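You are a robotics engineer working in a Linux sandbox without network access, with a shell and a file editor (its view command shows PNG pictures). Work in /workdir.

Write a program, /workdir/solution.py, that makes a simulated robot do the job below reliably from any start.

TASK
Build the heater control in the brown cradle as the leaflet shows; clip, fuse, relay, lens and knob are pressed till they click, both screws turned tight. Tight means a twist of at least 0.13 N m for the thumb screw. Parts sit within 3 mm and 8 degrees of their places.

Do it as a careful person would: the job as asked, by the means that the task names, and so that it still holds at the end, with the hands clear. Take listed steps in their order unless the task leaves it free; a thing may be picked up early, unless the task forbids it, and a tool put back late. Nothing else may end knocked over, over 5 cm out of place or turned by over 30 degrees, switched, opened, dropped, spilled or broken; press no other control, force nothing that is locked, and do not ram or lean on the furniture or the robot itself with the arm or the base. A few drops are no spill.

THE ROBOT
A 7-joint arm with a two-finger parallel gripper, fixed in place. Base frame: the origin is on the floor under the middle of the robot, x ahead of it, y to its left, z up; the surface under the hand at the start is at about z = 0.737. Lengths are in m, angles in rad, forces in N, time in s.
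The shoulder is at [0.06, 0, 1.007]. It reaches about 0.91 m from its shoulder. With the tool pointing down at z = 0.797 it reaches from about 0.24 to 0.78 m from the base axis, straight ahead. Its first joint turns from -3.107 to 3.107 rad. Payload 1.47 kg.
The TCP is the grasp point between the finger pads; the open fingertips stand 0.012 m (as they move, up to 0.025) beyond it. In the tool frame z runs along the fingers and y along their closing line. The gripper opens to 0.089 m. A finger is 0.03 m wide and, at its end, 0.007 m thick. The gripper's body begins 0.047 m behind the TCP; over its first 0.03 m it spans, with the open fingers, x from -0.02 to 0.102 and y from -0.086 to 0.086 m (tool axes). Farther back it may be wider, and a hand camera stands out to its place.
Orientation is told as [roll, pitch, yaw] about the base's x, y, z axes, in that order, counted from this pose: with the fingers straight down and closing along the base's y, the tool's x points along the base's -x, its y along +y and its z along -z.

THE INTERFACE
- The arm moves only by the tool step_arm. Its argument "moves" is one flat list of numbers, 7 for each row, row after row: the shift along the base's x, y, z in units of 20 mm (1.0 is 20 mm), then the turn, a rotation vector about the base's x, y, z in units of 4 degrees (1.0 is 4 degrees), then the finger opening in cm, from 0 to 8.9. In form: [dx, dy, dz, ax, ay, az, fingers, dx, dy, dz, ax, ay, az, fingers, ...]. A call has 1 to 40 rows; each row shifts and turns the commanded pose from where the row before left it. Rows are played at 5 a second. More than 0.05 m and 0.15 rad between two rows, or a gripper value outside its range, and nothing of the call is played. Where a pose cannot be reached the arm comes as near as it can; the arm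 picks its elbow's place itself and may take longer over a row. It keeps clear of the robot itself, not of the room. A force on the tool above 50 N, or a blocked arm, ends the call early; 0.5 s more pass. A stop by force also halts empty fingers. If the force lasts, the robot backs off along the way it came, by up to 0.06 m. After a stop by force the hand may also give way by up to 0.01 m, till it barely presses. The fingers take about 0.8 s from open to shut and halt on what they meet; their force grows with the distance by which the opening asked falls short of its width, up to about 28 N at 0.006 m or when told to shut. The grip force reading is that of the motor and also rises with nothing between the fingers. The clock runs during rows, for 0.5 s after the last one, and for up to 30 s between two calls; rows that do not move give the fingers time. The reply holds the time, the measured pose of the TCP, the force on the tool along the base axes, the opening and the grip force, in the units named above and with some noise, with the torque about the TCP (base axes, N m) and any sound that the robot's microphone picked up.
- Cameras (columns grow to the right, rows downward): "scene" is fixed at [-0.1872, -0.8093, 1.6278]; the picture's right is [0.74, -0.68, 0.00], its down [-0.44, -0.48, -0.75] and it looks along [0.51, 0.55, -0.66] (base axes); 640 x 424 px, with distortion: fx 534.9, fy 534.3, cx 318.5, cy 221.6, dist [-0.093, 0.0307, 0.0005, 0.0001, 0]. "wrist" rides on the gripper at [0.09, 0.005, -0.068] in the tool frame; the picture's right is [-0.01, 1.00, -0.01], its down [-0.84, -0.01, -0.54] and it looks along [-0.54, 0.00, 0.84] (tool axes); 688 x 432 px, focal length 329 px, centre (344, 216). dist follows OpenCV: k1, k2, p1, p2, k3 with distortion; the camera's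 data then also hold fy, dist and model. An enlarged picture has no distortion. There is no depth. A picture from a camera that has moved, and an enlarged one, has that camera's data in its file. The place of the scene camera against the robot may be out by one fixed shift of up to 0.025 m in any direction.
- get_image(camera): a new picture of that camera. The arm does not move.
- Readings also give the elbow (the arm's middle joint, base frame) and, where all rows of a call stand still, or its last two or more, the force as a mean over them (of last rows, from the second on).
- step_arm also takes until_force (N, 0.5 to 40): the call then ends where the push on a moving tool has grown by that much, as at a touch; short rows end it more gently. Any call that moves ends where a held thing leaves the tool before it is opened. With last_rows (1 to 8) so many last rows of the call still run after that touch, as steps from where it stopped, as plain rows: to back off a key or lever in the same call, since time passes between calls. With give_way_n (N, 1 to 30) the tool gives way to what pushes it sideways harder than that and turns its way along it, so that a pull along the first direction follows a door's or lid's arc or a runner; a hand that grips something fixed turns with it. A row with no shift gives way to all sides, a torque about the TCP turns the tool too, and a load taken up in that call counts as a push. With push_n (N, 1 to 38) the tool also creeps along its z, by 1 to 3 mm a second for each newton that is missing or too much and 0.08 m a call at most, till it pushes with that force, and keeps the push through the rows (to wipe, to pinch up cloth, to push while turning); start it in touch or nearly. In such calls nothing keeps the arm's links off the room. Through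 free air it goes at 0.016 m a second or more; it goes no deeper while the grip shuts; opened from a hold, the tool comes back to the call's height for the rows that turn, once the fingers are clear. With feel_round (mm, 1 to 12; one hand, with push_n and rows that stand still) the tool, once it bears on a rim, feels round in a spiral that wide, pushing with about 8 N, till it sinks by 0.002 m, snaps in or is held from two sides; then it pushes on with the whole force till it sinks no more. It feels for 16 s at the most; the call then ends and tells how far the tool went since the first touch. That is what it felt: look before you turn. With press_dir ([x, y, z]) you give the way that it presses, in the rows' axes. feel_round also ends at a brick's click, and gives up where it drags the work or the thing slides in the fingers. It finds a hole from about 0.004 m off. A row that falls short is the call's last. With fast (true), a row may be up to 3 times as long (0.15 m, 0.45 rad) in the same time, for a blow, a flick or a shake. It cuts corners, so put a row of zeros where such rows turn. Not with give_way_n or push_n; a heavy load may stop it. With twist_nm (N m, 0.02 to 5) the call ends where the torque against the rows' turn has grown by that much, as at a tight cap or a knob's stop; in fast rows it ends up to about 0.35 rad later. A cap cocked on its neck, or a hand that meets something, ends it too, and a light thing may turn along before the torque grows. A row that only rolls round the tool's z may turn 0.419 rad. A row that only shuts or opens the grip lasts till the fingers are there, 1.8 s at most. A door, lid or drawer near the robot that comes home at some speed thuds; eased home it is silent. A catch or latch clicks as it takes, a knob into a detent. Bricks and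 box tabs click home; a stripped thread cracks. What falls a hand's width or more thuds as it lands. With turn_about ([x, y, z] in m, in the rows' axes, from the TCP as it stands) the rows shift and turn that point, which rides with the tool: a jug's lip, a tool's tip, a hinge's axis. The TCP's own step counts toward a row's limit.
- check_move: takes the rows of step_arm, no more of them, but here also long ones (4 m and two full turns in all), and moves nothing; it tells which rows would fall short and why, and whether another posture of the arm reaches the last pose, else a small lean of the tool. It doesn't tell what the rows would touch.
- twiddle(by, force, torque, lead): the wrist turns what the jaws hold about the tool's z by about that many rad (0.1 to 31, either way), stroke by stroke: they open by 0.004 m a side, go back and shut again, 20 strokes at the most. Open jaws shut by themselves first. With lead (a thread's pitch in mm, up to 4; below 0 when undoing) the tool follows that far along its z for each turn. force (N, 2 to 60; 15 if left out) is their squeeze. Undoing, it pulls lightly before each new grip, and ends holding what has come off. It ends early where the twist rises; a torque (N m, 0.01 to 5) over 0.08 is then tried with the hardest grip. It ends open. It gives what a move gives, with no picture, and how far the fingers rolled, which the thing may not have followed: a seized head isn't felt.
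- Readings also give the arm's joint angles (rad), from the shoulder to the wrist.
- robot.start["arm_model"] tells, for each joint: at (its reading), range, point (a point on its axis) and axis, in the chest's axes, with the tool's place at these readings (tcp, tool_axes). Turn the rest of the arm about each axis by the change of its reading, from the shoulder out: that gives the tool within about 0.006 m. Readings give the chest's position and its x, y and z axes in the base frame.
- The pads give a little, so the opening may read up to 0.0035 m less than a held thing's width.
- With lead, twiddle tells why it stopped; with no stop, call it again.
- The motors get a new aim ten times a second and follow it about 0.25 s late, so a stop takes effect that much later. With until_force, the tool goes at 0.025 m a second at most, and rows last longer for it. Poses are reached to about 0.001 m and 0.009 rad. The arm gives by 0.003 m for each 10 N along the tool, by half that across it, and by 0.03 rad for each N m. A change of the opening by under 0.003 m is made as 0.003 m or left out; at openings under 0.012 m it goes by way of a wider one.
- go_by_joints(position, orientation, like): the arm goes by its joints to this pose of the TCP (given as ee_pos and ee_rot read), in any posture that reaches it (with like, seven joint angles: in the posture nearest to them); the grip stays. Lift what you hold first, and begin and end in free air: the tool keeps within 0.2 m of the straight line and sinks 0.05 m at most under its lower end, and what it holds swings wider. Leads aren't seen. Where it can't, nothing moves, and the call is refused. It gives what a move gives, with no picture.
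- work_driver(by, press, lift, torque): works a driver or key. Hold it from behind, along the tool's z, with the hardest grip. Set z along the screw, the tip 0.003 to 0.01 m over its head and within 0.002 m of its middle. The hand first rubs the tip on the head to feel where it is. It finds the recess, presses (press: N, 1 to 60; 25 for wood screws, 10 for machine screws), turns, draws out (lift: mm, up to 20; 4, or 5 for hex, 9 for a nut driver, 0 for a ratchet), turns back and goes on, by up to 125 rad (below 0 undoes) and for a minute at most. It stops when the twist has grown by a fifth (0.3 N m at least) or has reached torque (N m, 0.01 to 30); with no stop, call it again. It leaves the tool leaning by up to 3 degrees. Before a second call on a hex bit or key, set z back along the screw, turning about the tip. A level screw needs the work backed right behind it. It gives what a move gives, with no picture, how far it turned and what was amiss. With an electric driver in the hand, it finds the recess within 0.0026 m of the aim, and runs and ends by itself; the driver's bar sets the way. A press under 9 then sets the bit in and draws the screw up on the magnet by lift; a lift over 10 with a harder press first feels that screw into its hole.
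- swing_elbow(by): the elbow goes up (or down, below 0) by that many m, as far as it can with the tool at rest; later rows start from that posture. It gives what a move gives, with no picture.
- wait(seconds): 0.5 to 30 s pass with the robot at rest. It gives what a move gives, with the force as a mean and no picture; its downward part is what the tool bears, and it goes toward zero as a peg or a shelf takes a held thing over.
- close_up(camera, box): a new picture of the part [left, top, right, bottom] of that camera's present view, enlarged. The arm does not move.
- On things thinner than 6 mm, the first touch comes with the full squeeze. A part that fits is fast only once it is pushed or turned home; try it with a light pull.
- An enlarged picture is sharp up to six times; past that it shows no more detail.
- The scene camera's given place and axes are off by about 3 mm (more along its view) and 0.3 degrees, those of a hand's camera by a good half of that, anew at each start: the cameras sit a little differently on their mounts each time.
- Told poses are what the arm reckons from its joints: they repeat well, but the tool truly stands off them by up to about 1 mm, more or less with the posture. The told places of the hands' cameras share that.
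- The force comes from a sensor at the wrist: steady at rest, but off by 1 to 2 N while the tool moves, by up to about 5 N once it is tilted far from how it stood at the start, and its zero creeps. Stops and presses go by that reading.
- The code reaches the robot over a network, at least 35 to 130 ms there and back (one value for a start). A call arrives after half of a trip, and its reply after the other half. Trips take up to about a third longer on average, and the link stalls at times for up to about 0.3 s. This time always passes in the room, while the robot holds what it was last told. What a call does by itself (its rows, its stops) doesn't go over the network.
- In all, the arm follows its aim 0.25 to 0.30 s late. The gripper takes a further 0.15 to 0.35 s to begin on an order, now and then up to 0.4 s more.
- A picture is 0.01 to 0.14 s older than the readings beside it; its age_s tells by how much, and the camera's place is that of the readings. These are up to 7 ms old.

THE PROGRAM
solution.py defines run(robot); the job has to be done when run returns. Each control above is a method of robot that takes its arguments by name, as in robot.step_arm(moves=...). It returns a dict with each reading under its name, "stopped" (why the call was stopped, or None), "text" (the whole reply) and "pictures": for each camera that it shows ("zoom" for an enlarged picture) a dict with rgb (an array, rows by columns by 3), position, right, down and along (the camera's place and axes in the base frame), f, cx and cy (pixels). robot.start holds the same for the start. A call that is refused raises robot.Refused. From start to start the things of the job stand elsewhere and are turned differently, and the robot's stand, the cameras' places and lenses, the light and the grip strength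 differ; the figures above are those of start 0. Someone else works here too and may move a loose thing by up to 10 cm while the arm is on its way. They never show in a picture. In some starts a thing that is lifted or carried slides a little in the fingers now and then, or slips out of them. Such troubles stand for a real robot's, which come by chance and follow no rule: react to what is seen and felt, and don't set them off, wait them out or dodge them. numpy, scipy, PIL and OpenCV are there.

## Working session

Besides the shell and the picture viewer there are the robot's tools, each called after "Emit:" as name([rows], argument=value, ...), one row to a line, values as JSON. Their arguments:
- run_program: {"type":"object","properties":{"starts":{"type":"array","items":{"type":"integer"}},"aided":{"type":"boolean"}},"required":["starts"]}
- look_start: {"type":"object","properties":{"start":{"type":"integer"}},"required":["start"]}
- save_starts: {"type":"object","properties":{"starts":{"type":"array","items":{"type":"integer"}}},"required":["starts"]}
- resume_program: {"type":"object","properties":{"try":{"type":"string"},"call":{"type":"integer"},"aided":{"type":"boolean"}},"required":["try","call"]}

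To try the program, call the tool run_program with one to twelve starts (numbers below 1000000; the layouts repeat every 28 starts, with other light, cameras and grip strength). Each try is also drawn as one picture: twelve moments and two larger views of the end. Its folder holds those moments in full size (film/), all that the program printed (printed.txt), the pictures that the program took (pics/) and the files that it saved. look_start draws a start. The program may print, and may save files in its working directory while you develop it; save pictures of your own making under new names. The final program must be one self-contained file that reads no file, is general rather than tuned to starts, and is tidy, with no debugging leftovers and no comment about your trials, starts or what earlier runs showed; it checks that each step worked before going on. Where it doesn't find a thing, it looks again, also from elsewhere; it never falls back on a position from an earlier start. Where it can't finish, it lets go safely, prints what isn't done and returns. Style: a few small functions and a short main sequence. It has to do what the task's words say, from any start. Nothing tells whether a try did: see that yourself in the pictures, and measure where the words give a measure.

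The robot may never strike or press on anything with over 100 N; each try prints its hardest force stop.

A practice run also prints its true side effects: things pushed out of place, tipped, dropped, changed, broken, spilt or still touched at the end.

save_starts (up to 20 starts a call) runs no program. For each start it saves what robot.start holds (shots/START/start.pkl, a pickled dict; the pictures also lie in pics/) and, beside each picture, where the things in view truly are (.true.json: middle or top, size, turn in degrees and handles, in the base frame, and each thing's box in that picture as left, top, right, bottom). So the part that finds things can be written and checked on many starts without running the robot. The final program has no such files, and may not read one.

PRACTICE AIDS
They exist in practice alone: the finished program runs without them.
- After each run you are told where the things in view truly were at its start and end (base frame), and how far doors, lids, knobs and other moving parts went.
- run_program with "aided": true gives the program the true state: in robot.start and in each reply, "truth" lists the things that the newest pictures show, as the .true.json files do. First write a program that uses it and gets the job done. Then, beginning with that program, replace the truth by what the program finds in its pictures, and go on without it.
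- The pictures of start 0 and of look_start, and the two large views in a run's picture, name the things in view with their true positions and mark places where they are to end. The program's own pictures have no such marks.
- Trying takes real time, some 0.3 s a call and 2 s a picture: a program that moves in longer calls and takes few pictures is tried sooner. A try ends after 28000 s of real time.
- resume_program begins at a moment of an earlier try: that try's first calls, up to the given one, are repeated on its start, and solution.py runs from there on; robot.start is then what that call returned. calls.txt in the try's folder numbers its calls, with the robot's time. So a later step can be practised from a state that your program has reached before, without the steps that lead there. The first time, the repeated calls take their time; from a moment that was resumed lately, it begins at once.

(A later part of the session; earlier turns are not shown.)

```bash
cd /workdir/dev; wc -l src/*.py; cat src/a_geometry.py src/b_kit.py
```

```text
   226 src/a_geometry.py
   121 src/b_kit.py
   160 src/c_vision.py
   203 src/d_arm.py
   203 src/e_bench.py
   161 src/f_setup.py
   389 src/g_search.py
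   179 src/h_grip.py
   319 src/i_handle.py
   131 src/j_main.py
  2092 total
"""Builds the heater control in its cradle, step by step as the leaflet shows.

Lengths are in mm and angles in degrees; a pose is a 4 x 4 matrix. Every thing is located by
fitting the edges of its model to pictures from the wrist camera.
"""
import contextlib
import copy
import functools
import itertools
from dataclasses import dataclass

import cv2
import numpy as np
from scipy.spatial import KDTree
from scipy.spatial.transform import Rotation

X, Y, Z = np.eye(3)


# ---------------------------------------------------------------- geometry

def shift(x=0.0, y=0.0, z=0.0):
    pose = np.eye(4)
    pose[:3, 3] = x, y, z
    return pose


def turn(vector):
    """The pose of a rotation vector in degrees."""
    pose = np.eye(4)
    pose[:3, :3] = cv2.Rodrigues(np.radians(np.asarray(vector, float)))[0]
    return pose


def scaled(factor):
    return np.diag([factor, factor, factor, 1.0])


def tipped(start, goal):
    """The least turn that takes one direction to another."""
    axis = np.cross(start, goal)
    return turn(np.degrees(np.arctan2(length(axis), start @ goal)) * (unit(axis) if length(axis) > 1e-9 else X))


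def rotation_vector(pose):
    return Rotation.from_matrix(pose[:3, :3]).as_rotvec(degrees=True)


def inverse(pose):
    return np.linalg.inv(pose)


def angle(a, b):
    """How far two poses are turned against each other."""
    return np.degrees(np.arccos(np.clip((np.sum(a[:3, :3] * b[:3, :3]) - 1) / 2, -1, 1)))


def apply(pose, points):
    return np.asarray(points) @ pose[:3, :3].T + pose[:3, 3]


def unit(vectors):
    return vectors / (np.linalg.norm(vectors, axis=-1, keepdims=True) + 1e-12)


def length(vectors):
    return np.linalg.norm(vectors, axis=-1)


def dot(a, b):
    return (a * b).sum(-1)


def heading(vector):
    return np.degrees(np.arctan2(vector[1], vector[0]))


def wrap(degrees):
    return (degrees + 180) % 360 - 180


def nudged(pose, step, pivot):
    """The pose shifted by step[:3] and turned by step[3:6], both in the frame `pivot`."""
    return pivot @ shift(*step[:3]) @ turn(step[3:6]) @ inverse(pivot) @ pose


def spaced(low, high, pitch):
    count = max(1, int((high - low) / pitch + 0.51))
    return low + (np.arange(count) + 0.5) * (high - low) / count


def grid(*axes):
    return np.stack(np.meshgrid(*axes, indexing="ij"), -1)


# ---------------------------------------------------------------- shapes

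@dataclass
class Solid:
    """A convex body less its holes. A row of `edges` holds a point, the tangent, the normals
    of the two faces that meet there, and the radius by which the edge is rounded."""
    planes: np.ndarray
    corners: np.ndarray
    edges: np.ndarray
    colour: str = None
    holes: tuple = ()

    def moved(self, pose):
        planes = self.planes @ inverse(pose)
        turned = [self.edges[:, i:i + 3] @ pose[:3, :3].T for i in (3, 6, 9)]
        edges = np.column_stack([apply(pose, self.edges[:, :3]), *map(unit, turned),
                                 self.edges[:, 12] * length(pose[:3, 0])])
        return Solid(planes / length(planes[:, :3])[:, None], apply(pose, self.corners), edges,
                     self.colour, tuple(hole.moved(pose) for hole in self.holes))

    def contains(self, points):
        inside = (points @ self.planes[:, :3].T + self.planes[:, 3]).max(1) < 0
        for hole in self.holes:
            inside &= ~hole.contains(points)
        return inside

    def span(self, eye, rays):
        """Where the rays from `eye` enter and leave the body, in lengths of each ray."""
        slope = self.planes[:, :3] @ rays.T + 1e-12
        cut = -(self.planes[:, :3] @ eye + self.planes[:, 3])[:, None] / slope
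        enter = np.where(slope < 0, cut, 0).max(0)
        leave = np.where(slope > 0, cut, np.inf).min(0)
        for hole in self.holes:
            start, end = hole.span(eye, rays)
            enter = np.where((start <= enter) & (enter < end), end, enter)
        return enter, leave


def box(width, depth, z, colour=None, at=(0, 0), rounding=0.0, holes=()):
    middle = np.array([*at, (z[0] + z[1]) / 2])
    half = np.array([width, depth, z[1] - z[0]]) / 2
    normals = np.vstack([np.eye(3), -np.eye(3)])
    edges = []
    for along, a, b in ((X, Y, Z), (Y, Z, X), (Z, X, Y)):
        reach = half @ along - rounding
        for u, v in itertools.product((a, -a), (b, -b)):
            edges += [[*(middle + (u + v) * (half - rounding) + t * along), *along, *u, *v, rounding]
                      for t in spaced(-reach, reach, 0.8 + reach / 50)]
    corners = middle + half * np.array(list(itertools.product((-1, 1), repeat=3)))
    planes = np.column_stack([normals, -normals @ middle - np.tile(half, 2)])
    return Solid(planes, corners, np.array(edges), colour, tuple(holes))


def rod(diameter, z, colour=None, at=(0, 0), tip=None, holes=()):
    """An upright cylinder, or a cone whose upper end has the diameter `tip`."""
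    radii = diameter / 2, (tip or diameter) / 2
    angles = spaced(0, 2 * np.pi, np.pi / (8 if diameter < 10 else 16))
    out = np.column_stack([np.cos(angles), np.sin(angles), 0 * angles])
    normals = unit(out * (z[1] - z[0]) + Z * (radii[0] - radii[1]))
    rims = [[*at, height] + radius * out for height, radius in zip(z, radii)]
    edges = [[*point, *np.cross(Z, outward), *normal, *cap, 0]
             for rim, cap in zip(rims, (-Z, Z)) for point, outward, normal in zip(rim, out, normals)]
    if tip is None and colour:
        edges += [[*at, height, *way, *np.zeros(6), radii[0]]
                  for height in spaced(*z, 1.0) for way in (Z, -Z)]
    sides = np.column_stack([normals, -dot(normals, rims[0])])
    planes = np.vstack([sides, [*-Z, z[0]], [*Z, -z[1]]])
    return Solid(planes, np.vstack(rims), np.array(edges), colour, tuple(holes))


class Shape:
    """A union of solids."""

    def __init__(self, solids, scale=1.0):
        self.solids = [solid.moved(scaled(scale)) for solid in solids]
        self.corners = np.vstack([solid.corners for solid in self.solids])
        self.low, self.high = self.corners.min(0), self.corners.max(0)
        self.middle = (self.low + self.high) / 2
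        self.radius = length(self.corners - self.middle).max()
        edges = np.vstack([body.edges for solid in self.solids for body in (solid, *solid.holes)])
        self.edges = edges[self.creased(edges)]

    def contains(self, points):
        return np.any([solid.contains(points) for solid in self.solids], axis=0)

    def lying(self, pose):
        """The pose's orientation, with the shape's middle over the origin and its lowest point at zero."""
        return shift(*-apply(pose, self.middle)[:2], -apply(pose, self.corners)[:, 2].min()) @ pose

    def hull(self, margin):
        """Points on its edges, and the same points spread outward by a margin in x and y."""
        points = self.edges[:, :3] + (self.edges[:, 6:9] + self.edges[:, 9:12]) * self.edges[:, 12:]
        growth = 2 * margin / (self.high - self.low) * (1, 1, 0)
        return np.vstack([points + share * growth * (points - self.middle) for share in (0.3, 1)])

    def room(self, margin):
        """Points on the faces of the box round it, with a margin in x and y."""
        low, high = self.low - margin * (X + Y), self.high + margin * (X + Y)
        points = grid(*(np.linspace(a, b, int((b - a) / 2) + 2) for a, b in zip(low, high)))
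        return points[((points == low) | (points == high)).any(-1)]

    def creased(self, edges):
        """Which edges of the single solids are edges of the union too."""
        a, b = edges[:, 6:9], edges[:, 9:12]
        corner = edges[:, :3] + (a + b) * edges[:, 12:]
        quadrants = sum(self.contains(corner + 0.1 * (i * a + j * b))
                        for i, j in itertools.product((-1, 1), repeat=2))
        return (quadrants % 2 == 1) | (length(a) == 0) | (np.abs(dot(a, b)) > 0.01)

    def depths(self, eye, rays):
        """For each solid and ray, how many ray lengths from `eye` they meet."""
        spans = [solid.span(eye, rays) for solid in self.solids]
        return np.array([np.where(enter < leave, enter, np.inf) for enter, leave in spans])

    def hides(self, eye, points, slack=0.5):
        rays = points - eye
        return (1 - self.depths(eye, rays).min(0)) * length(rays) > slack

    def contour(self, eye):
        """Points, tangents and weights of the edges that show from `eye`."""
        point, tangent, a, b = (self.edges[:, i:i + 3] for i in (0, 3, 6, 9))
        radius, sight = self.edges[:, 12:], unit(eye - point)
        flank = length(a) == 0
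        outline = flank | ((dot(a, sight) > 0) != (dot(b, sight) > 0))
        aside = unit(np.cross(tangent, sight))
        aside *= np.where(dot(aside, a + b) < 0, -1, 1)[:, None]
        point = point + radius * np.where(outline[:, None], aside, unit(a + b))
        shown = ~self.hides(eye, point + aside * radius * np.where(flank, 0.03, 0.45 * outline)[:, None],
                            0.5 + radius[:, 0] * ~outline)
        weight = np.where(outline | (radius[:, 0] == 0), 1.0, 0.3)
        return point[shown], tangent[shown], weight[shown]


# ---------------------------------------------------------------- the kit, at its nominal size

def pocket(width, depth, top, at):
    return box(width + 4, depth + 4, (4, top), "grey", at, holes=[box(width, depth, (4, top + 0.01), at=at)])


def socket(outer, inner, top, at):
    return rod(outer, (4, top), "grey", at, holes=[rod(inner, (4, top + 0.01), at=at)])


def capped(diameter, z, colour, tip, at=(0, 0)):
    """A cylinder from z[0] to z[1] that tapers from there to z[2]."""
    return [rod(diameter, z[:2], colour, at), rod(diameter, z[1:], colour, at, tip)]


POSTS = (-72, 18), (72, -18)
RACK_PLACES = {"lamp": [(-69, 24, 8), (-23, 24, 8)], "plunger": [(-23, 24, 8)], "lens": [(69, -24, 14.5)],
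               "screw": [(23, 24, 6.9), (69, 24, 6.9)], "terminal": [(x, -24, 11.4) for x in (-69, -23, 23)]}

CRADLE = [box(231.7, 84, (0, 12), "brown", holes=[box(191, 59.1, (6, 12.01))]),
          rod(14, (12, 12.12), "white", (-106.8, -9)),
          *[rod(7, (12, 13), "steel", (x, y), 4) for x in (-107, 107) for y in (-32, 32)]]
RACK = [box(184, 88, (0, 17), "slate",
            holes=[*[rod(d, (8, 17.01), at=(x, y)) for d, x, y in
                     ((9, -69, 24), (9.7, -23, 24), (5, 23, 24), (5, 69, 24), (9.8, 69, -24))],
                   *[box(9.2, 9.2, (11.4, 17.01), at=(x, -24)) for x in (-69, -23, 23)]]),
        *[rod(7, (17, 18), "steel", (x, 0), 4) for x in (-84, 84)]]
LEAFLET = [box(400, 1, (0, 280)).moved(turn(-28 * X)), box(400, 170, (0, 2), at=(0, 85))]
CHASSIS = [box(190, 58, (0, 13), "grey", holes=[box(190.02, 11.2, (8, 13.01)), box(184, 52, (4, 13.01))]),
           pocket(19, 43, 9, (-53, 0)), pocket(11, 33, 9, (-28, 0)), pocket(10, 31, 9, (-6, 0)),
           pocket(19, 25, 9, (17, -9)), pocket(19, 9, 9, (17, 16)),
           pocket(11, 17, 8, (-86, 0)), pocket(11, 17, 8, (86, 0)),
           socket(13.2, 8.8, 16, (-72, -16)), socket(13.2, 8.8, 10, (71, 15)),
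           *[socket(9.2, 4.3, 36.6, at) for at in POSTS], *capped(4.9, (4, 9, 10), "grey", 3, (46, 0)),
           *[box(5, 5, (4, 19), "grey", (x, y), 0.8) for x in (-89.45, 89.45) for y in (-23.45, 23.45)]]
COVER = [box(190, 58, (0, 27), "cream",
             holes=[*[rod(d, (23.99, 27.01), at=at) for d, at in
                      ((5.5, POSTS[0]), (5.5, POSTS[1]), (10.4, (-72, -16)), (8, (46, 0)), (8.9, (71, 15)))],
                    box(190.02, 11, (-0.01, 5.6)), box(184, 52, (-0.01, 24))])]


@dataclass
class Kind:
    solids: list
    hold: tuple             # width, depth, bottom and top of the piece that the jaws take
    jaws: tuple             # the axes along which the jaws may close to fit it; none if it is round
    ups: tuple              # which of its directions can point up when it lies loose
    alike: int = 1          # how many turns about its z count as the same
    marks: tuple = ()       # faces of a plain box that show print or works
    clicks: bool = False


KINDS = {
    "rack": Kind(RACK, (), (), (Z,)),
    "chassis": Kind(CHASSIS, (110, 58, 0, 13), (Y,), (Z,)),
    "block": Kind([box(18, 42, (0, 13), "ivory", rounding=0.3,
                       holes=[box(9, 9, (6, 13.01), at=(0, y)) for y in (-14, 0, 14)])],
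                  (18, 42, 0, 13), (X, Y), (Z, X, Y, -Z), 2),
    "terminal": Kind([box(8, 8, (0, 17), "brass", rounding=0.3), *capped(7.2, (17, 20, 21), "steel", 5.9)],
                     (8, 8, 0, 17), (X, Y), (Z, X, -Z), 4),
    "cut-out": Kind([box(8.9, 30, (0, 18), "iron"), box(0.02, 23, (3, 15), "works", (-4.45, 0))],
                    (9, 30, 0, 18), (X, Y), (Z, X, -X, Y), marks=(-X, -Y)),
    "clip": Kind([box(13.3, 11.8, (0, 14.7), "copper", holes=[box(9.9, 11.82, (-0.01, 13))])],
                 (13.3, 11.8, 0, 14.7), (X,), (Y, Z, X, -Z), 2, clicks=True),
    "capacitor": Kind([box(18, 8, (0, 19), "yellow", rounding=1)], (18, 8, 0, 19), (X, Y), (Z, Y, X), 2),
    "relay": Kind([box(18, 24, (0, 24), "blue", rounding=1)], (18, 24, 0, 24), (X, Y), (X, Z), 2, (Z,), True),
    "fuse": Kind([box(10, 32, (0, 21), "red", rounding=1)], (10, 32, 0, 21), (X, Y), (X, Z, Y), 2, (Z,), True),
    "grommet": Kind([box(10, 16, (0, 18), "black", rounding=1.2),
                     rod(9, (5, 16), "black").moved(shift(z=9) @ turn(90 * Y))],
                    (10, 16, 0, 18), (Y,), (Z, Y, X, unit(Z - 0.37 * X), unit(Y - 0.29 * X))),
    "plunger": Kind(capped(8.3, (0, 38.7, 42), "green", 5.2), (8.3, 8.3, 16, 38.5), (), (Z, X), 18),
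    "spindle": Kind([rod(26, (0, 7.5), "white"), rod(18, (7.5, 10), "white"),
                     *capped(6, (10, 50.8, 52.4), "white", 4)], (6, 6, 18, 50), (), (Z, unit(X - 0.23 * Z)), 18),
    "lamp": Kind([rod(8, (0, 9.7), "black"), *capped(7.3, (9.7, 20.6, 23.9), "amber", 5)],
                 (7.3, 7.3, 10, 21), (), (Z, X), 18),
    "cover": Kind(COVER, (130, 58, 0, 27), (Y,), (Z,)),
    "screw": Kind([rod(3.8, (0, 10.3), "steel"), rod(10, (10.3, 15.3), "steel"), rod(17.9, (15.3, 25.4), "steel")],
                  (18, 18, 15.5, 25.4), (), (X, -Z), 18),
    "knob": Kind([rod(27.9, (0, 13.2), "black"), *capped(26.4, (13.2, 16.4, 18), "black", 23),
                  box(1.6, 9.4, (18, 18.12), "white", (0, 6.4))], (27.6, 27.6, 0, 16), (), (Z, X, -Z), clicks=True),
    "lens": Kind([rod(8, (0, 2.5), "orange"), *capped(13, (2.5, 10.6, 13.2), "orange", 10)],
                 (13, 13, 2.6, 10.6), (), (Z, X, -Z), 18, clicks=True),
}

# The least and the most of red over green, green over blue, and lightness over the ground's, as logarithms.
COLOURS = {
    "black": ((-0.3, -0.2, -3), (0.2, 0.3, -0.05)), "slate": ((-0.2, -0.25, -0.9), (0.12, 0.12, 0.2)),
    "iron": ((-0.3, -0.2, -0.8), (0.2, 0.3, 0.6)), "grey": ((-0.2, -0.22, -0.6), (0.14, 0.14, 0.9)),
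    "cream": ((-0.12, -0.02, -0.1), (0.18, 0.4, 3)), "blue": ((-1.2, -1.2, -3), (0.02, -0.13, 3)),
    "red": ((0.45, -0.3, -3), (2, 0.35, 3)), "orange": ((0.2, 0.35, -0.7), (1, 2, 3)),
    "amber": ((0.08, 0.2, -0.7), (0.7, 1.1, 3)), "copper": ((-0.15, 0.1, -3), (0.8, 0.8, 0.8)),
    "brass": ((-0.35, 0.18, -3), (0.65, 1, 0.9)), "yellow": ((-0.14, 0.35, -0.4), (0.35, 2, 3)),
    "green": ((-2, 0, -3), (-0.25, 1, 3)), "works": ((-0.35, -0.2, -3), (0.4, 1.1, 1.2)),
    **dict.fromkeys(("steel", "white", "ivory"), ((-0.16, -0.2, -0.2), (0.18, 0.28, 3))),
}


@dataclass
class Seat:
    name: str
    place: tuple            # in the chassis's frame
    hosts: tuple = ("chassis",)
    yaw: float = 0.0
    drop: float = 0.0       # how far over it the hand may stop, for the sake of a deeper grip


STEPS = [
    Seat("chassis", (0, 0, 0), ("cradle",)),
    Seat("block", (-53, 0, 4), drop=2.4),
    *[Seat("terminal", (-53, y, 10), ("chassis", "block")) for y in (14, 0, -14)],
    Seat("cut-out", (-6, 0, 4)),
    Seat("clip", (-6, 0, 9), ("chassis", "cut-out")),
    Seat("capacitor", (17, 16, 4)), Seat("relay", (17, -9, 4)), Seat("fuse", (-28, 0, 4)),
    Seat("grommet", (-86, 0, 4), yaw=180), Seat("grommet", (86, 0, 4)),
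    Seat("plunger", (-72, -16, 4)), Seat("spindle", (46, 0, 4)), Seat("lamp", (71, 15, 4)),
    Seat("cover", (0, 0, 13)),
    *[Seat("screw", (*post, 29.2), ("cover",)) for post in POSTS],
    Seat("lens", (71, 15, 37.5), ("cover",)), Seat("knob", (46, 0, 43.2), ("cover", "spindle")),
]
```

```bash
cd /workdir/dev; cat src/c_vision.py src/d_arm.py
```

```text
# ---------------------------------------------------------------- fitting shapes to pictures

class View:
    """A picture, the pose of its camera, and the (shape, pose) pairs that may hide things in it."""

    def __init__(self, picture, pose, screens=()):
        self.rgb = picture["rgb"]
        self.focal, self.centre = picture["f"], np.array([picture["cx"], picture["cy"]]) - 0.5
        self.size = np.array(self.rgb.shape[1::-1])
        self.pose, self.screens = pose, list(screens)
        self.tone = np.log(self.rgb.astype(np.float32) + 25)
        self.blurs = {}

    @property
    def eye(self):
        return self.pose[:3, 3]

    def blurred(self, sigma):
        sigma = round(2 * sigma) / 2
        if sigma not in self.blurs:
            self.blurs[sigma] = cv2.GaussianBlur(self.tone, (0, 0), sigma)
        return self.blurs[sigma]

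    def pixels(self, local):
        return self.focal * local[..., :2] / np.maximum(local[..., 2:], 1) + self.centre

    def project(self, points):
        return self.pixels(apply(inverse(self.pose), points))

    def rays(self, pixels):
        flat = (np.asarray(pixels, float) - self.centre) / self.focal
        return flat @ self.pose[:3, :2].T + self.pose[:3, 2]

    def on_level(self, pixels, height):
        rays = self.rays(pixels)
        return self.eye + rays * (height - self.eye[2]) / np.minimum(rays[..., 2:], -1e-3)

    def frames(self, pixels, margin=3):
        return np.all((pixels > margin) & (pixels < self.size - 1 - margin), axis=-1)

    def sees(self, points):
        seen = self.frames(self.project(points))
        for shape, pose in self.screens:
            back = inverse(pose)
            seen &= ~shape.hides(apply(back, self.eye), apply(back, points), 1.5)
        return seen

    def contour(self, shape, pose):
        """The visible edge points of a shape, with their pixels, normals there and weights."""
        points, tangents, weights = shape.contour(apply(inverse(pose), self.eye))
        placed = apply(pose, points)
        pixels = self.project(placed)
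        along = (self.project(apply(pose, points + 0.1 * tangents)) - pixels) * 10
        foreshortening = length(along) * length(placed - self.eye) / self.focal
        seen = self.sees(placed) & (foreshortening > 0.2)
        normals = unit(along) @ [[0, 1], [-1, 0]]
        return points[seen], pixels[seen], normals[seen], (weights * np.minimum(foreshortening, 1))[seen]

    def silhouette(self, shape, pose):
        return filled([self.project(apply(pose, solid.corners)) for solid in shape.solids], self.size)

    def zoom(self, point):
        """Pixels per mm at a point."""
        return self.focal / max(apply(inverse(self.pose), point)[2], 1)


def sample(image, pixels):
    grid = np.asarray(pixels, np.float32)
    return cv2.remap(image, grid, None, cv2.INTER_LINEAR, borderMode=cv2.BORDER_REPLICATE)


def filled(outlines, size):
    """A mask of the convex hulls of several sets of pixels."""
    mask = np.zeros(size[::-1], np.uint8)
    for pixels in outlines:
        cv2.fillConvexPoly(mask, cv2.convexHull(np.int32(np.clip(pixels, -8000, 8000) * 4)), 1, shift=2)
    return mask


def disc(radius):
    return cv2.getStructuringElement(cv2.MORPH_ELLIPSE, (2 * round(radius) + 1,) * 2)


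def nearest_edges(view, pixels, normals, reach):
    """How many pixels along each normal the picture has an edge, and how distinct it is (0 to 1)."""
    step = max(0.7, reach / 10)
    image = view.blurred(max(1.0, step))
    offsets = np.arange(-12, 13) * step
    lines = pixels[:, None] + offsets[:, None] * normals[:, None]
    aside = 2 * step * (normals @ [[0, 1], [-1, 0]])[:, None]
    left, middle, right = (sample(image, lines + k * aside) for k in (-1, 0, 1))
    across = length(np.gradient(left + middle + right, axis=1)) / 3 * max(1.0, step) / step
    strength = np.maximum(across - length(right - left) / 4, 0)
    peak = (across[:, 1:-1] >= across[:, :-2]) & (across[:, 1:-1] > across[:, 2:])
    distinct = peak * (strength ** 2 / (strength ** 2 + 0.02 ** 2))[:, 1:-1]
    merit = distinct * strength[:, 1:-1] ** 0.3 * np.exp(-(offsets[1:-1] / reach) ** 2)
    rows, best = np.arange(len(pixels)), merit.argmax(1)
    before, at, after = (across[rows, best + k] for k in range(3))
    fraction = np.clip((before - after) / (2 * (before - 2 * at + after) - 1e-9), -0.5, 0.5)
    return offsets[best + 1] + fraction * step, distinct[rows, best]


def fit(views, shape, arrange, spread, reaches):
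    """The parameters for which arrange(parameters), a pose for each view, lays the shape on the
    pictures' edges. `spread` is how far each parameter is expected to be from zero."""
    values, stiffness = np.zeros(len(spread)), 1 / np.square(spread)
    for reach in reaches:
        poses = arrange(values)
        varied = [arrange(values + 1e-3 * step) for step in np.eye(len(values))]
        rows = [edge_equations(view, shape, poses[i], [other[i] for other in varied], reach)
                for i, view in enumerate(views)]
        weights, gaps, slopes = np.split(np.vstack(rows), [1, 2], axis=1)
        change = np.zeros(len(values))
        for attempt in range(6):
            softness = reach / (3 if attempt else 1)
            trust = 15 * weights / (1 + ((gaps - slopes @ change[:, None]) / softness) ** 2) ** 1.5
            change = np.linalg.solve(slopes.T @ (trust * slopes) + np.diag(stiffness),
                                     slopes.T @ (trust * gaps)[:, 0] - stiffness * values)
        values += change
    return values


def edge_equations(view, shape, pose, varied, reach):
    """For each contour point: its weight, its gap to the picture's edge, and how parameters move it."""
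    points, pixels, normals, weights = view.contour(shape, pose)
    if not len(points):
        return np.zeros((0, 2 + len(varied)))
    zoom = view.zoom(apply(pose, points.mean(0)))
    gaps, distinct = nearest_edges(view, pixels, normals, max(2.0, reach * zoom))
    slopes = [dot(view.project(apply(other, points)) - pixels, normals) / zoom / 1e-3 for other in varied]
    return np.column_stack([weights * distinct, gaps / zoom, *slopes])


def refine(views, shape, pose, spread=(3, 3, 1, 0.2, 0.2, 8), reaches=(2, 1.5, 1, 0.6, 0.4), axes=np.eye(4)):
    """The pose that suits the pictures best; `spread` is in mm and degrees along `axes`."""
    pivot = shift(*(apply(pose, shape.middle) - axes[:3, 3])) @ axes
    step = fit(views, shape, lambda s: [nudged(pose, s, pivot)] * len(views), spread, reaches)
    return nudged(pose, step, pivot)


def support(views, shape, pose):
    """The length of contour that lies on edges in the pictures, and the length that is in view."""
    found = total = 0.0
    for view in views:
        points, pixels, normals, weights = view.contour(shape, pose)
        if len(points):
            tolerance = 0.8 + 0.25 * view.zoom(apply(pose, points.mean(0)))
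            gaps, distinct = nearest_edges(view, pixels, normals, 1.5 * tolerance)
            glaring = sample(view.rgb, [pixels - 3 * normals, pixels + 3 * normals]).mean(2).min(0) > 228
            weights = weights * np.where(glaring, 0.25, 1)
            found += (weights * distinct) @ np.exp(-(gaps / tolerance) ** 4)
            total += weights.sum()
    return found, total


def agreement(views, shape, pose):
    found, total = support(views, shape, pose)
    return found / (total + 3)


# ---------------------------------------------------------------- the hand and the arm

class Trouble(Exception):
    """Something did not go as planned; the step can be tried again."""


class Failure(Exception):
    """The job cannot be finished."""


DOWN = np.diag([-1.0, 1, -1, 1])


def hand_turn(facing, lean=0.0):
    """The tool's orientation with its camera facing that way; a positive lean lifts the camera."""
    return turn(facing * Z) @ turn(lean * Y) @ DOWN


def facing_and_lean(pose):
    return heading(pose[:3, 1]) - 90, np.degrees(np.arctan2(pose[2, 0], -pose[2, 2]))


def fingertip(opening):
    """How far the fingertips stand beyond the TCP; the fingers swing on links of 55 mm."""
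    return np.sqrt(55 ** 2 - (opening / 2 - 9) ** 2) - 29.85


@functools.lru_cache(maxsize=32)
def finger_screen(opening):
    """A generous outline of the fingers, for what they hide from the camera."""
    tip = fingertip(opening)
    return Shape([box(width, outer - inner, (tip - back, tip - front), at=(0, side * (opening + inner + outer) / 2))
                  for side in (-1, 1)
                  for width, inner, outer, front, back in ((29.6, -0.1, 2, 0.6, 42), (32.4, 1.7, 7.6, -0.4, 42),
                                                           (18, 7, 15, 10, 42), (32, 2, 18, 39, 60),
                                                           (32, 2, 36, 48, 80))])


def camera_pose(picture):
    pose = shift(*(1000 * np.asarray(picture["position"])))
    axes = np.column_stack([picture["right"], picture["down"], picture["along"]])
    pose[:3, :3] = Rotation.from_matrix(axes).as_matrix()
    return pose


def blend(start, goal, share):
    return shift(*(share * (goal - start)[:3, 3])) @ start @ turn(share * rotation_vector(inverse(start) @ goal))


def between(start, goal, pace=30.0):
    """Rows along the straight way from one pose to another, at most `pace` mm apart."""
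    count = int(max(length((goal - start)[:3, 3]) / pace, angle(start, goal) / 8)) + 1
    return [blend(start, goal, row / count) for row in range(1, count + 1)]


class Arm:
    def __init__(self, robot):
        self.robot, self.clicked = robot, False
        self.reserve = 0.0      # how far to keep from the limits of its reach, once it has fallen short
        self.note(robot.start)
        self.aim, self.opening = self.pose, self.width
        self.shoulder = 1000 * np.add(robot.start["chest position"], robot.start["arm_model"]["point"][1])
        picture = self.call("get_image", camera="wrist")["pictures"]["wrist"]
        self.lens = View(picture, inverse(self.pose) @ camera_pose(picture))
        self.correction = np.eye(4)

    def note(self, reply):
        self.pose = shift(*(1000 * np.asarray(reply["ee_pos"])))
        self.pose[:3, :3] = Rotation.from_euler("xyz", reply["ee_rot"]).as_matrix() @ DOWN[:3, :3]
        self.force, self.elbow = np.array(reply["ft_force"]), 1000 * np.array(reply["elbow"])
        self.joints = np.array(reply["joint angles"])
        self.width = float(np.clip(1000 * reply["grip_width"], 0, 89))

    def call(self, name, **arguments):
        try:
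            reply = getattr(self.robot, name)(**arguments)
        except self.robot.Refused as refusal:
            raise Trouble(f"{name} was refused: {refusal}") from refusal
        if "ee_pos" in reply:
            self.note(reply)
        self.clicked |= "click" in reply["text"] or "snap" in reply["text"]
        return reply

    def rows(self, poses):
        return [float(value) for a, b in zip([self.aim, *poses], poses)
                for value in (*((b - a)[:3, 3] / 20), *(rotation_vector(b @ inverse(a)) / 4), self.opening / 10)]

    def follow(self, poses, **options):
        """Plays the poses as rows; returns why the arm stopped short, or None."""
        for first in range(0, len(poses), 40):
            batch = poses[first:first + 40]
            reply = self.call("step_arm", moves=self.rows(batch), **options)
            stopped = reply["stopped"] or ("out of reach" if "out of reach" in reply["text"] else None)
            if stopped:
                self.reserve += 4 * (stopped == "out of reach")
                self.aim = self.aim_after_stop(batch) if "row's line" in stopped else self.pose
                return stopped
            self.aim = self.aim_at_rest(batch[-1])
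        return None

    def aim_at_rest(self, asked):
        """The robot's own aim is not told; while nothing pushes the tool, it lies near the tool."""
        miss = length((asked - self.pose)[:3, 3])
        return blend(asked, self.pose, np.clip(miss - 0.5, 0.4, 1)) if length(self.force) < 6 else asked

    def aim_after_stop(self, batch):
        line = [pose for a, b in zip([self.aim, *batch], batch) for pose in between(a, b, 0.25)]
        return min(line, key=lambda pose: length((pose - self.pose)[:3, 3]))

    def move(self, goal, pace=30.0, **options):
        return self.follow(between(self.aim, goal, pace), **options)

    def rise(self, height, pace=10.0, **options):
        return self.move(shift(z=height) @ self.aim, pace, **options)

    def touch_down(self, depth):
        """Lowers the hand, by that much at most, till it bears lightly on what is under it."""
        lowest, free = self.aim[2, 3] - depth, self.force[2]
        self.rise(-depth, 1, until_force=3)
        while self.force[2] < free + 2 and self.aim[2, 3] > lowest:
            self.rise(-1)

    def correct_camera(self, correction):
        self.correction, self.lens.pose = self.correction @ correction, self.lens.pose @ correction

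    def set_fingers(self, opening):
        self.opening = float(np.clip(opening, 0, 89))
        self.follow([self.aim] * 2)

    def twiddle(self, radians):
        """Turns a thumb screw in, to well over what counts as tight at most; returns why it stopped early."""
        reply = self.call("twiddle", by=radians, lead=0.7, torque=0.17, force=15)
        self.aim, self.opening = self.pose, self.width
        log(' twiddle', self.pose[:3, 3], self.force, self.width, reply['text'].split('fingers rolled')[1].replace('\n', ' ')[:250], reply['stopped'])  #DEV
        return reply["text"].partition("stopped:")[2]

    def raise_elbow(self):
        if abs((self.elbow - self.shoulder) @ unit(np.cross(Z, self.posture(self.pose)[0]))) > 70:
            self.call("swing_elbow", by=0.3)

    def untwist(self):
        """In free air, with the tool upright: takes up the posture in which the upper arm points ahead."""
        like = [np.radians(heading(self.pose[:3, 3] - self.shoulder)), 0, 0, 1.7, 0, 1.4, np.radians(self.wrist_turn(self.pose))]
        orientation = Rotation.from_matrix((self.pose @ DOWN)[:3, :3]).as_euler("xyz")
        self.call("go_by_joints", position=(self.pose[:3, 3] / 1000).tolist(), orientation=orientation.tolist(),
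                  like=[float(value) for value in like])
        log('untwist', np.array(like), self.joints)  #DEV
        self.aim = self.pose

    def posture(self, pose):
        """With the elbow up: the wrist's place from the shoulder, and the last two joints' angles."""
        axis = pose[:3, 2]
        behind = pose[:3, 3] - 247 * axis - self.shoulder
        forearm = unit(behind)
        for _ in range(4):
            aside = unit(forearm - (forearm @ axis) * axis)
            wrist = behind - 76 * aside
            stretch, ahead = length(wrist), unit(wrist)
            drop = np.arccos(min(1, (351 ** 2 + stretch ** 2 - 298 ** 2) / (2 * 351 * stretch))) + 0.222
            forearm = np.cos(drop) * ahead - np.sin(drop) * unit(Z - ahead[2] * ahead)
        over = unit(np.cross(forearm, axis)) @ unit(np.cross(Z, wrist)) < -0.3
        bend = np.degrees(np.arccos(forearm @ axis)) * (-1 if over else 1)
        return wrist, bend, heading(aside @ pose[:3, :2] * (1, -1))

    def wrist_turn(self, pose):
        return self.posture(pose)[2]

    def reaches(self, pose, slack=0.0):
        (wrist, bend, twist), slack = self.posture(pose), slack - self.reserve
        return (length(wrist) < 632 + slack and length(wrist[:2]) > 130 - slack
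                and 24 - slack < bend < 140 + slack and abs(twist) < 158 + slack)

    def sweep(self, start, goal):
        """Rows from one pose to another that turn the hand the way its last joint allows."""
        (facing, lean), (last_facing, last_lean) = facing_and_lean(start), facing_and_lean(goal)
        (wrist, _, twist), (last_wrist, _, last_twist) = self.posture(start), self.posture(goal)
        spin = wrap(heading(last_wrist) - heading(wrist)) - last_twist + twist
        spin += wrap(last_facing - facing - spin)
        way = goal[:3, 3] - start[:3, 3]
        count = int(max(length(way) / 35, np.hypot(spin, last_lean - lean) / 7.5)) + 1
        poses = [shift(*(start[:3, 3] + t * way)) @ hand_turn(facing + t * spin, lean + t * (last_lean - lean))
                 for t in np.arange(1, count) / count]
        return [pose for a, b in zip([start, *poses], [*poses, goal]) for pose in between(a, b, 36)]

    def view(self, point=None, radius=None):
        """A picture from the wrist; enlarged to `radius` mm round a point if one is given."""
        if point is None:
            picture = self.call("get_image", camera="wrist")["pictures"]["wrist"]
        else:
            local, size = apply(inverse(self.pose), point), self.lens.size
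            half = size / 2 * np.clip(2 * radius * self.lens.zoom(local) / size[1], 1 / 6, 0.99)
            middle = np.clip(self.lens.project(local), half + 0.01, size - half - 0.01)
            frame = [float(value) for value in (*(middle - half), *(middle + half))]
            picture = self.call("close_up", camera="wrist", box=frame)["pictures"]["zoom"]
        return View(picture, camera_pose(picture) @ self.correction,
                    [(finger_screen(round(2 * self.width) / 2), self.pose)])

    def viewpoint(self, point, facing, lean, slant, distance):
        """The pose from which the camera sees a point along a ray `slant` degrees off the vertical."""
        eye = point + distance * apply(turn(facing * Z) @ turn(-slant * Y), Z)
        return shift(*eye) @ hand_turn(facing, lean) @ shift(*-self.lens.eye)
```

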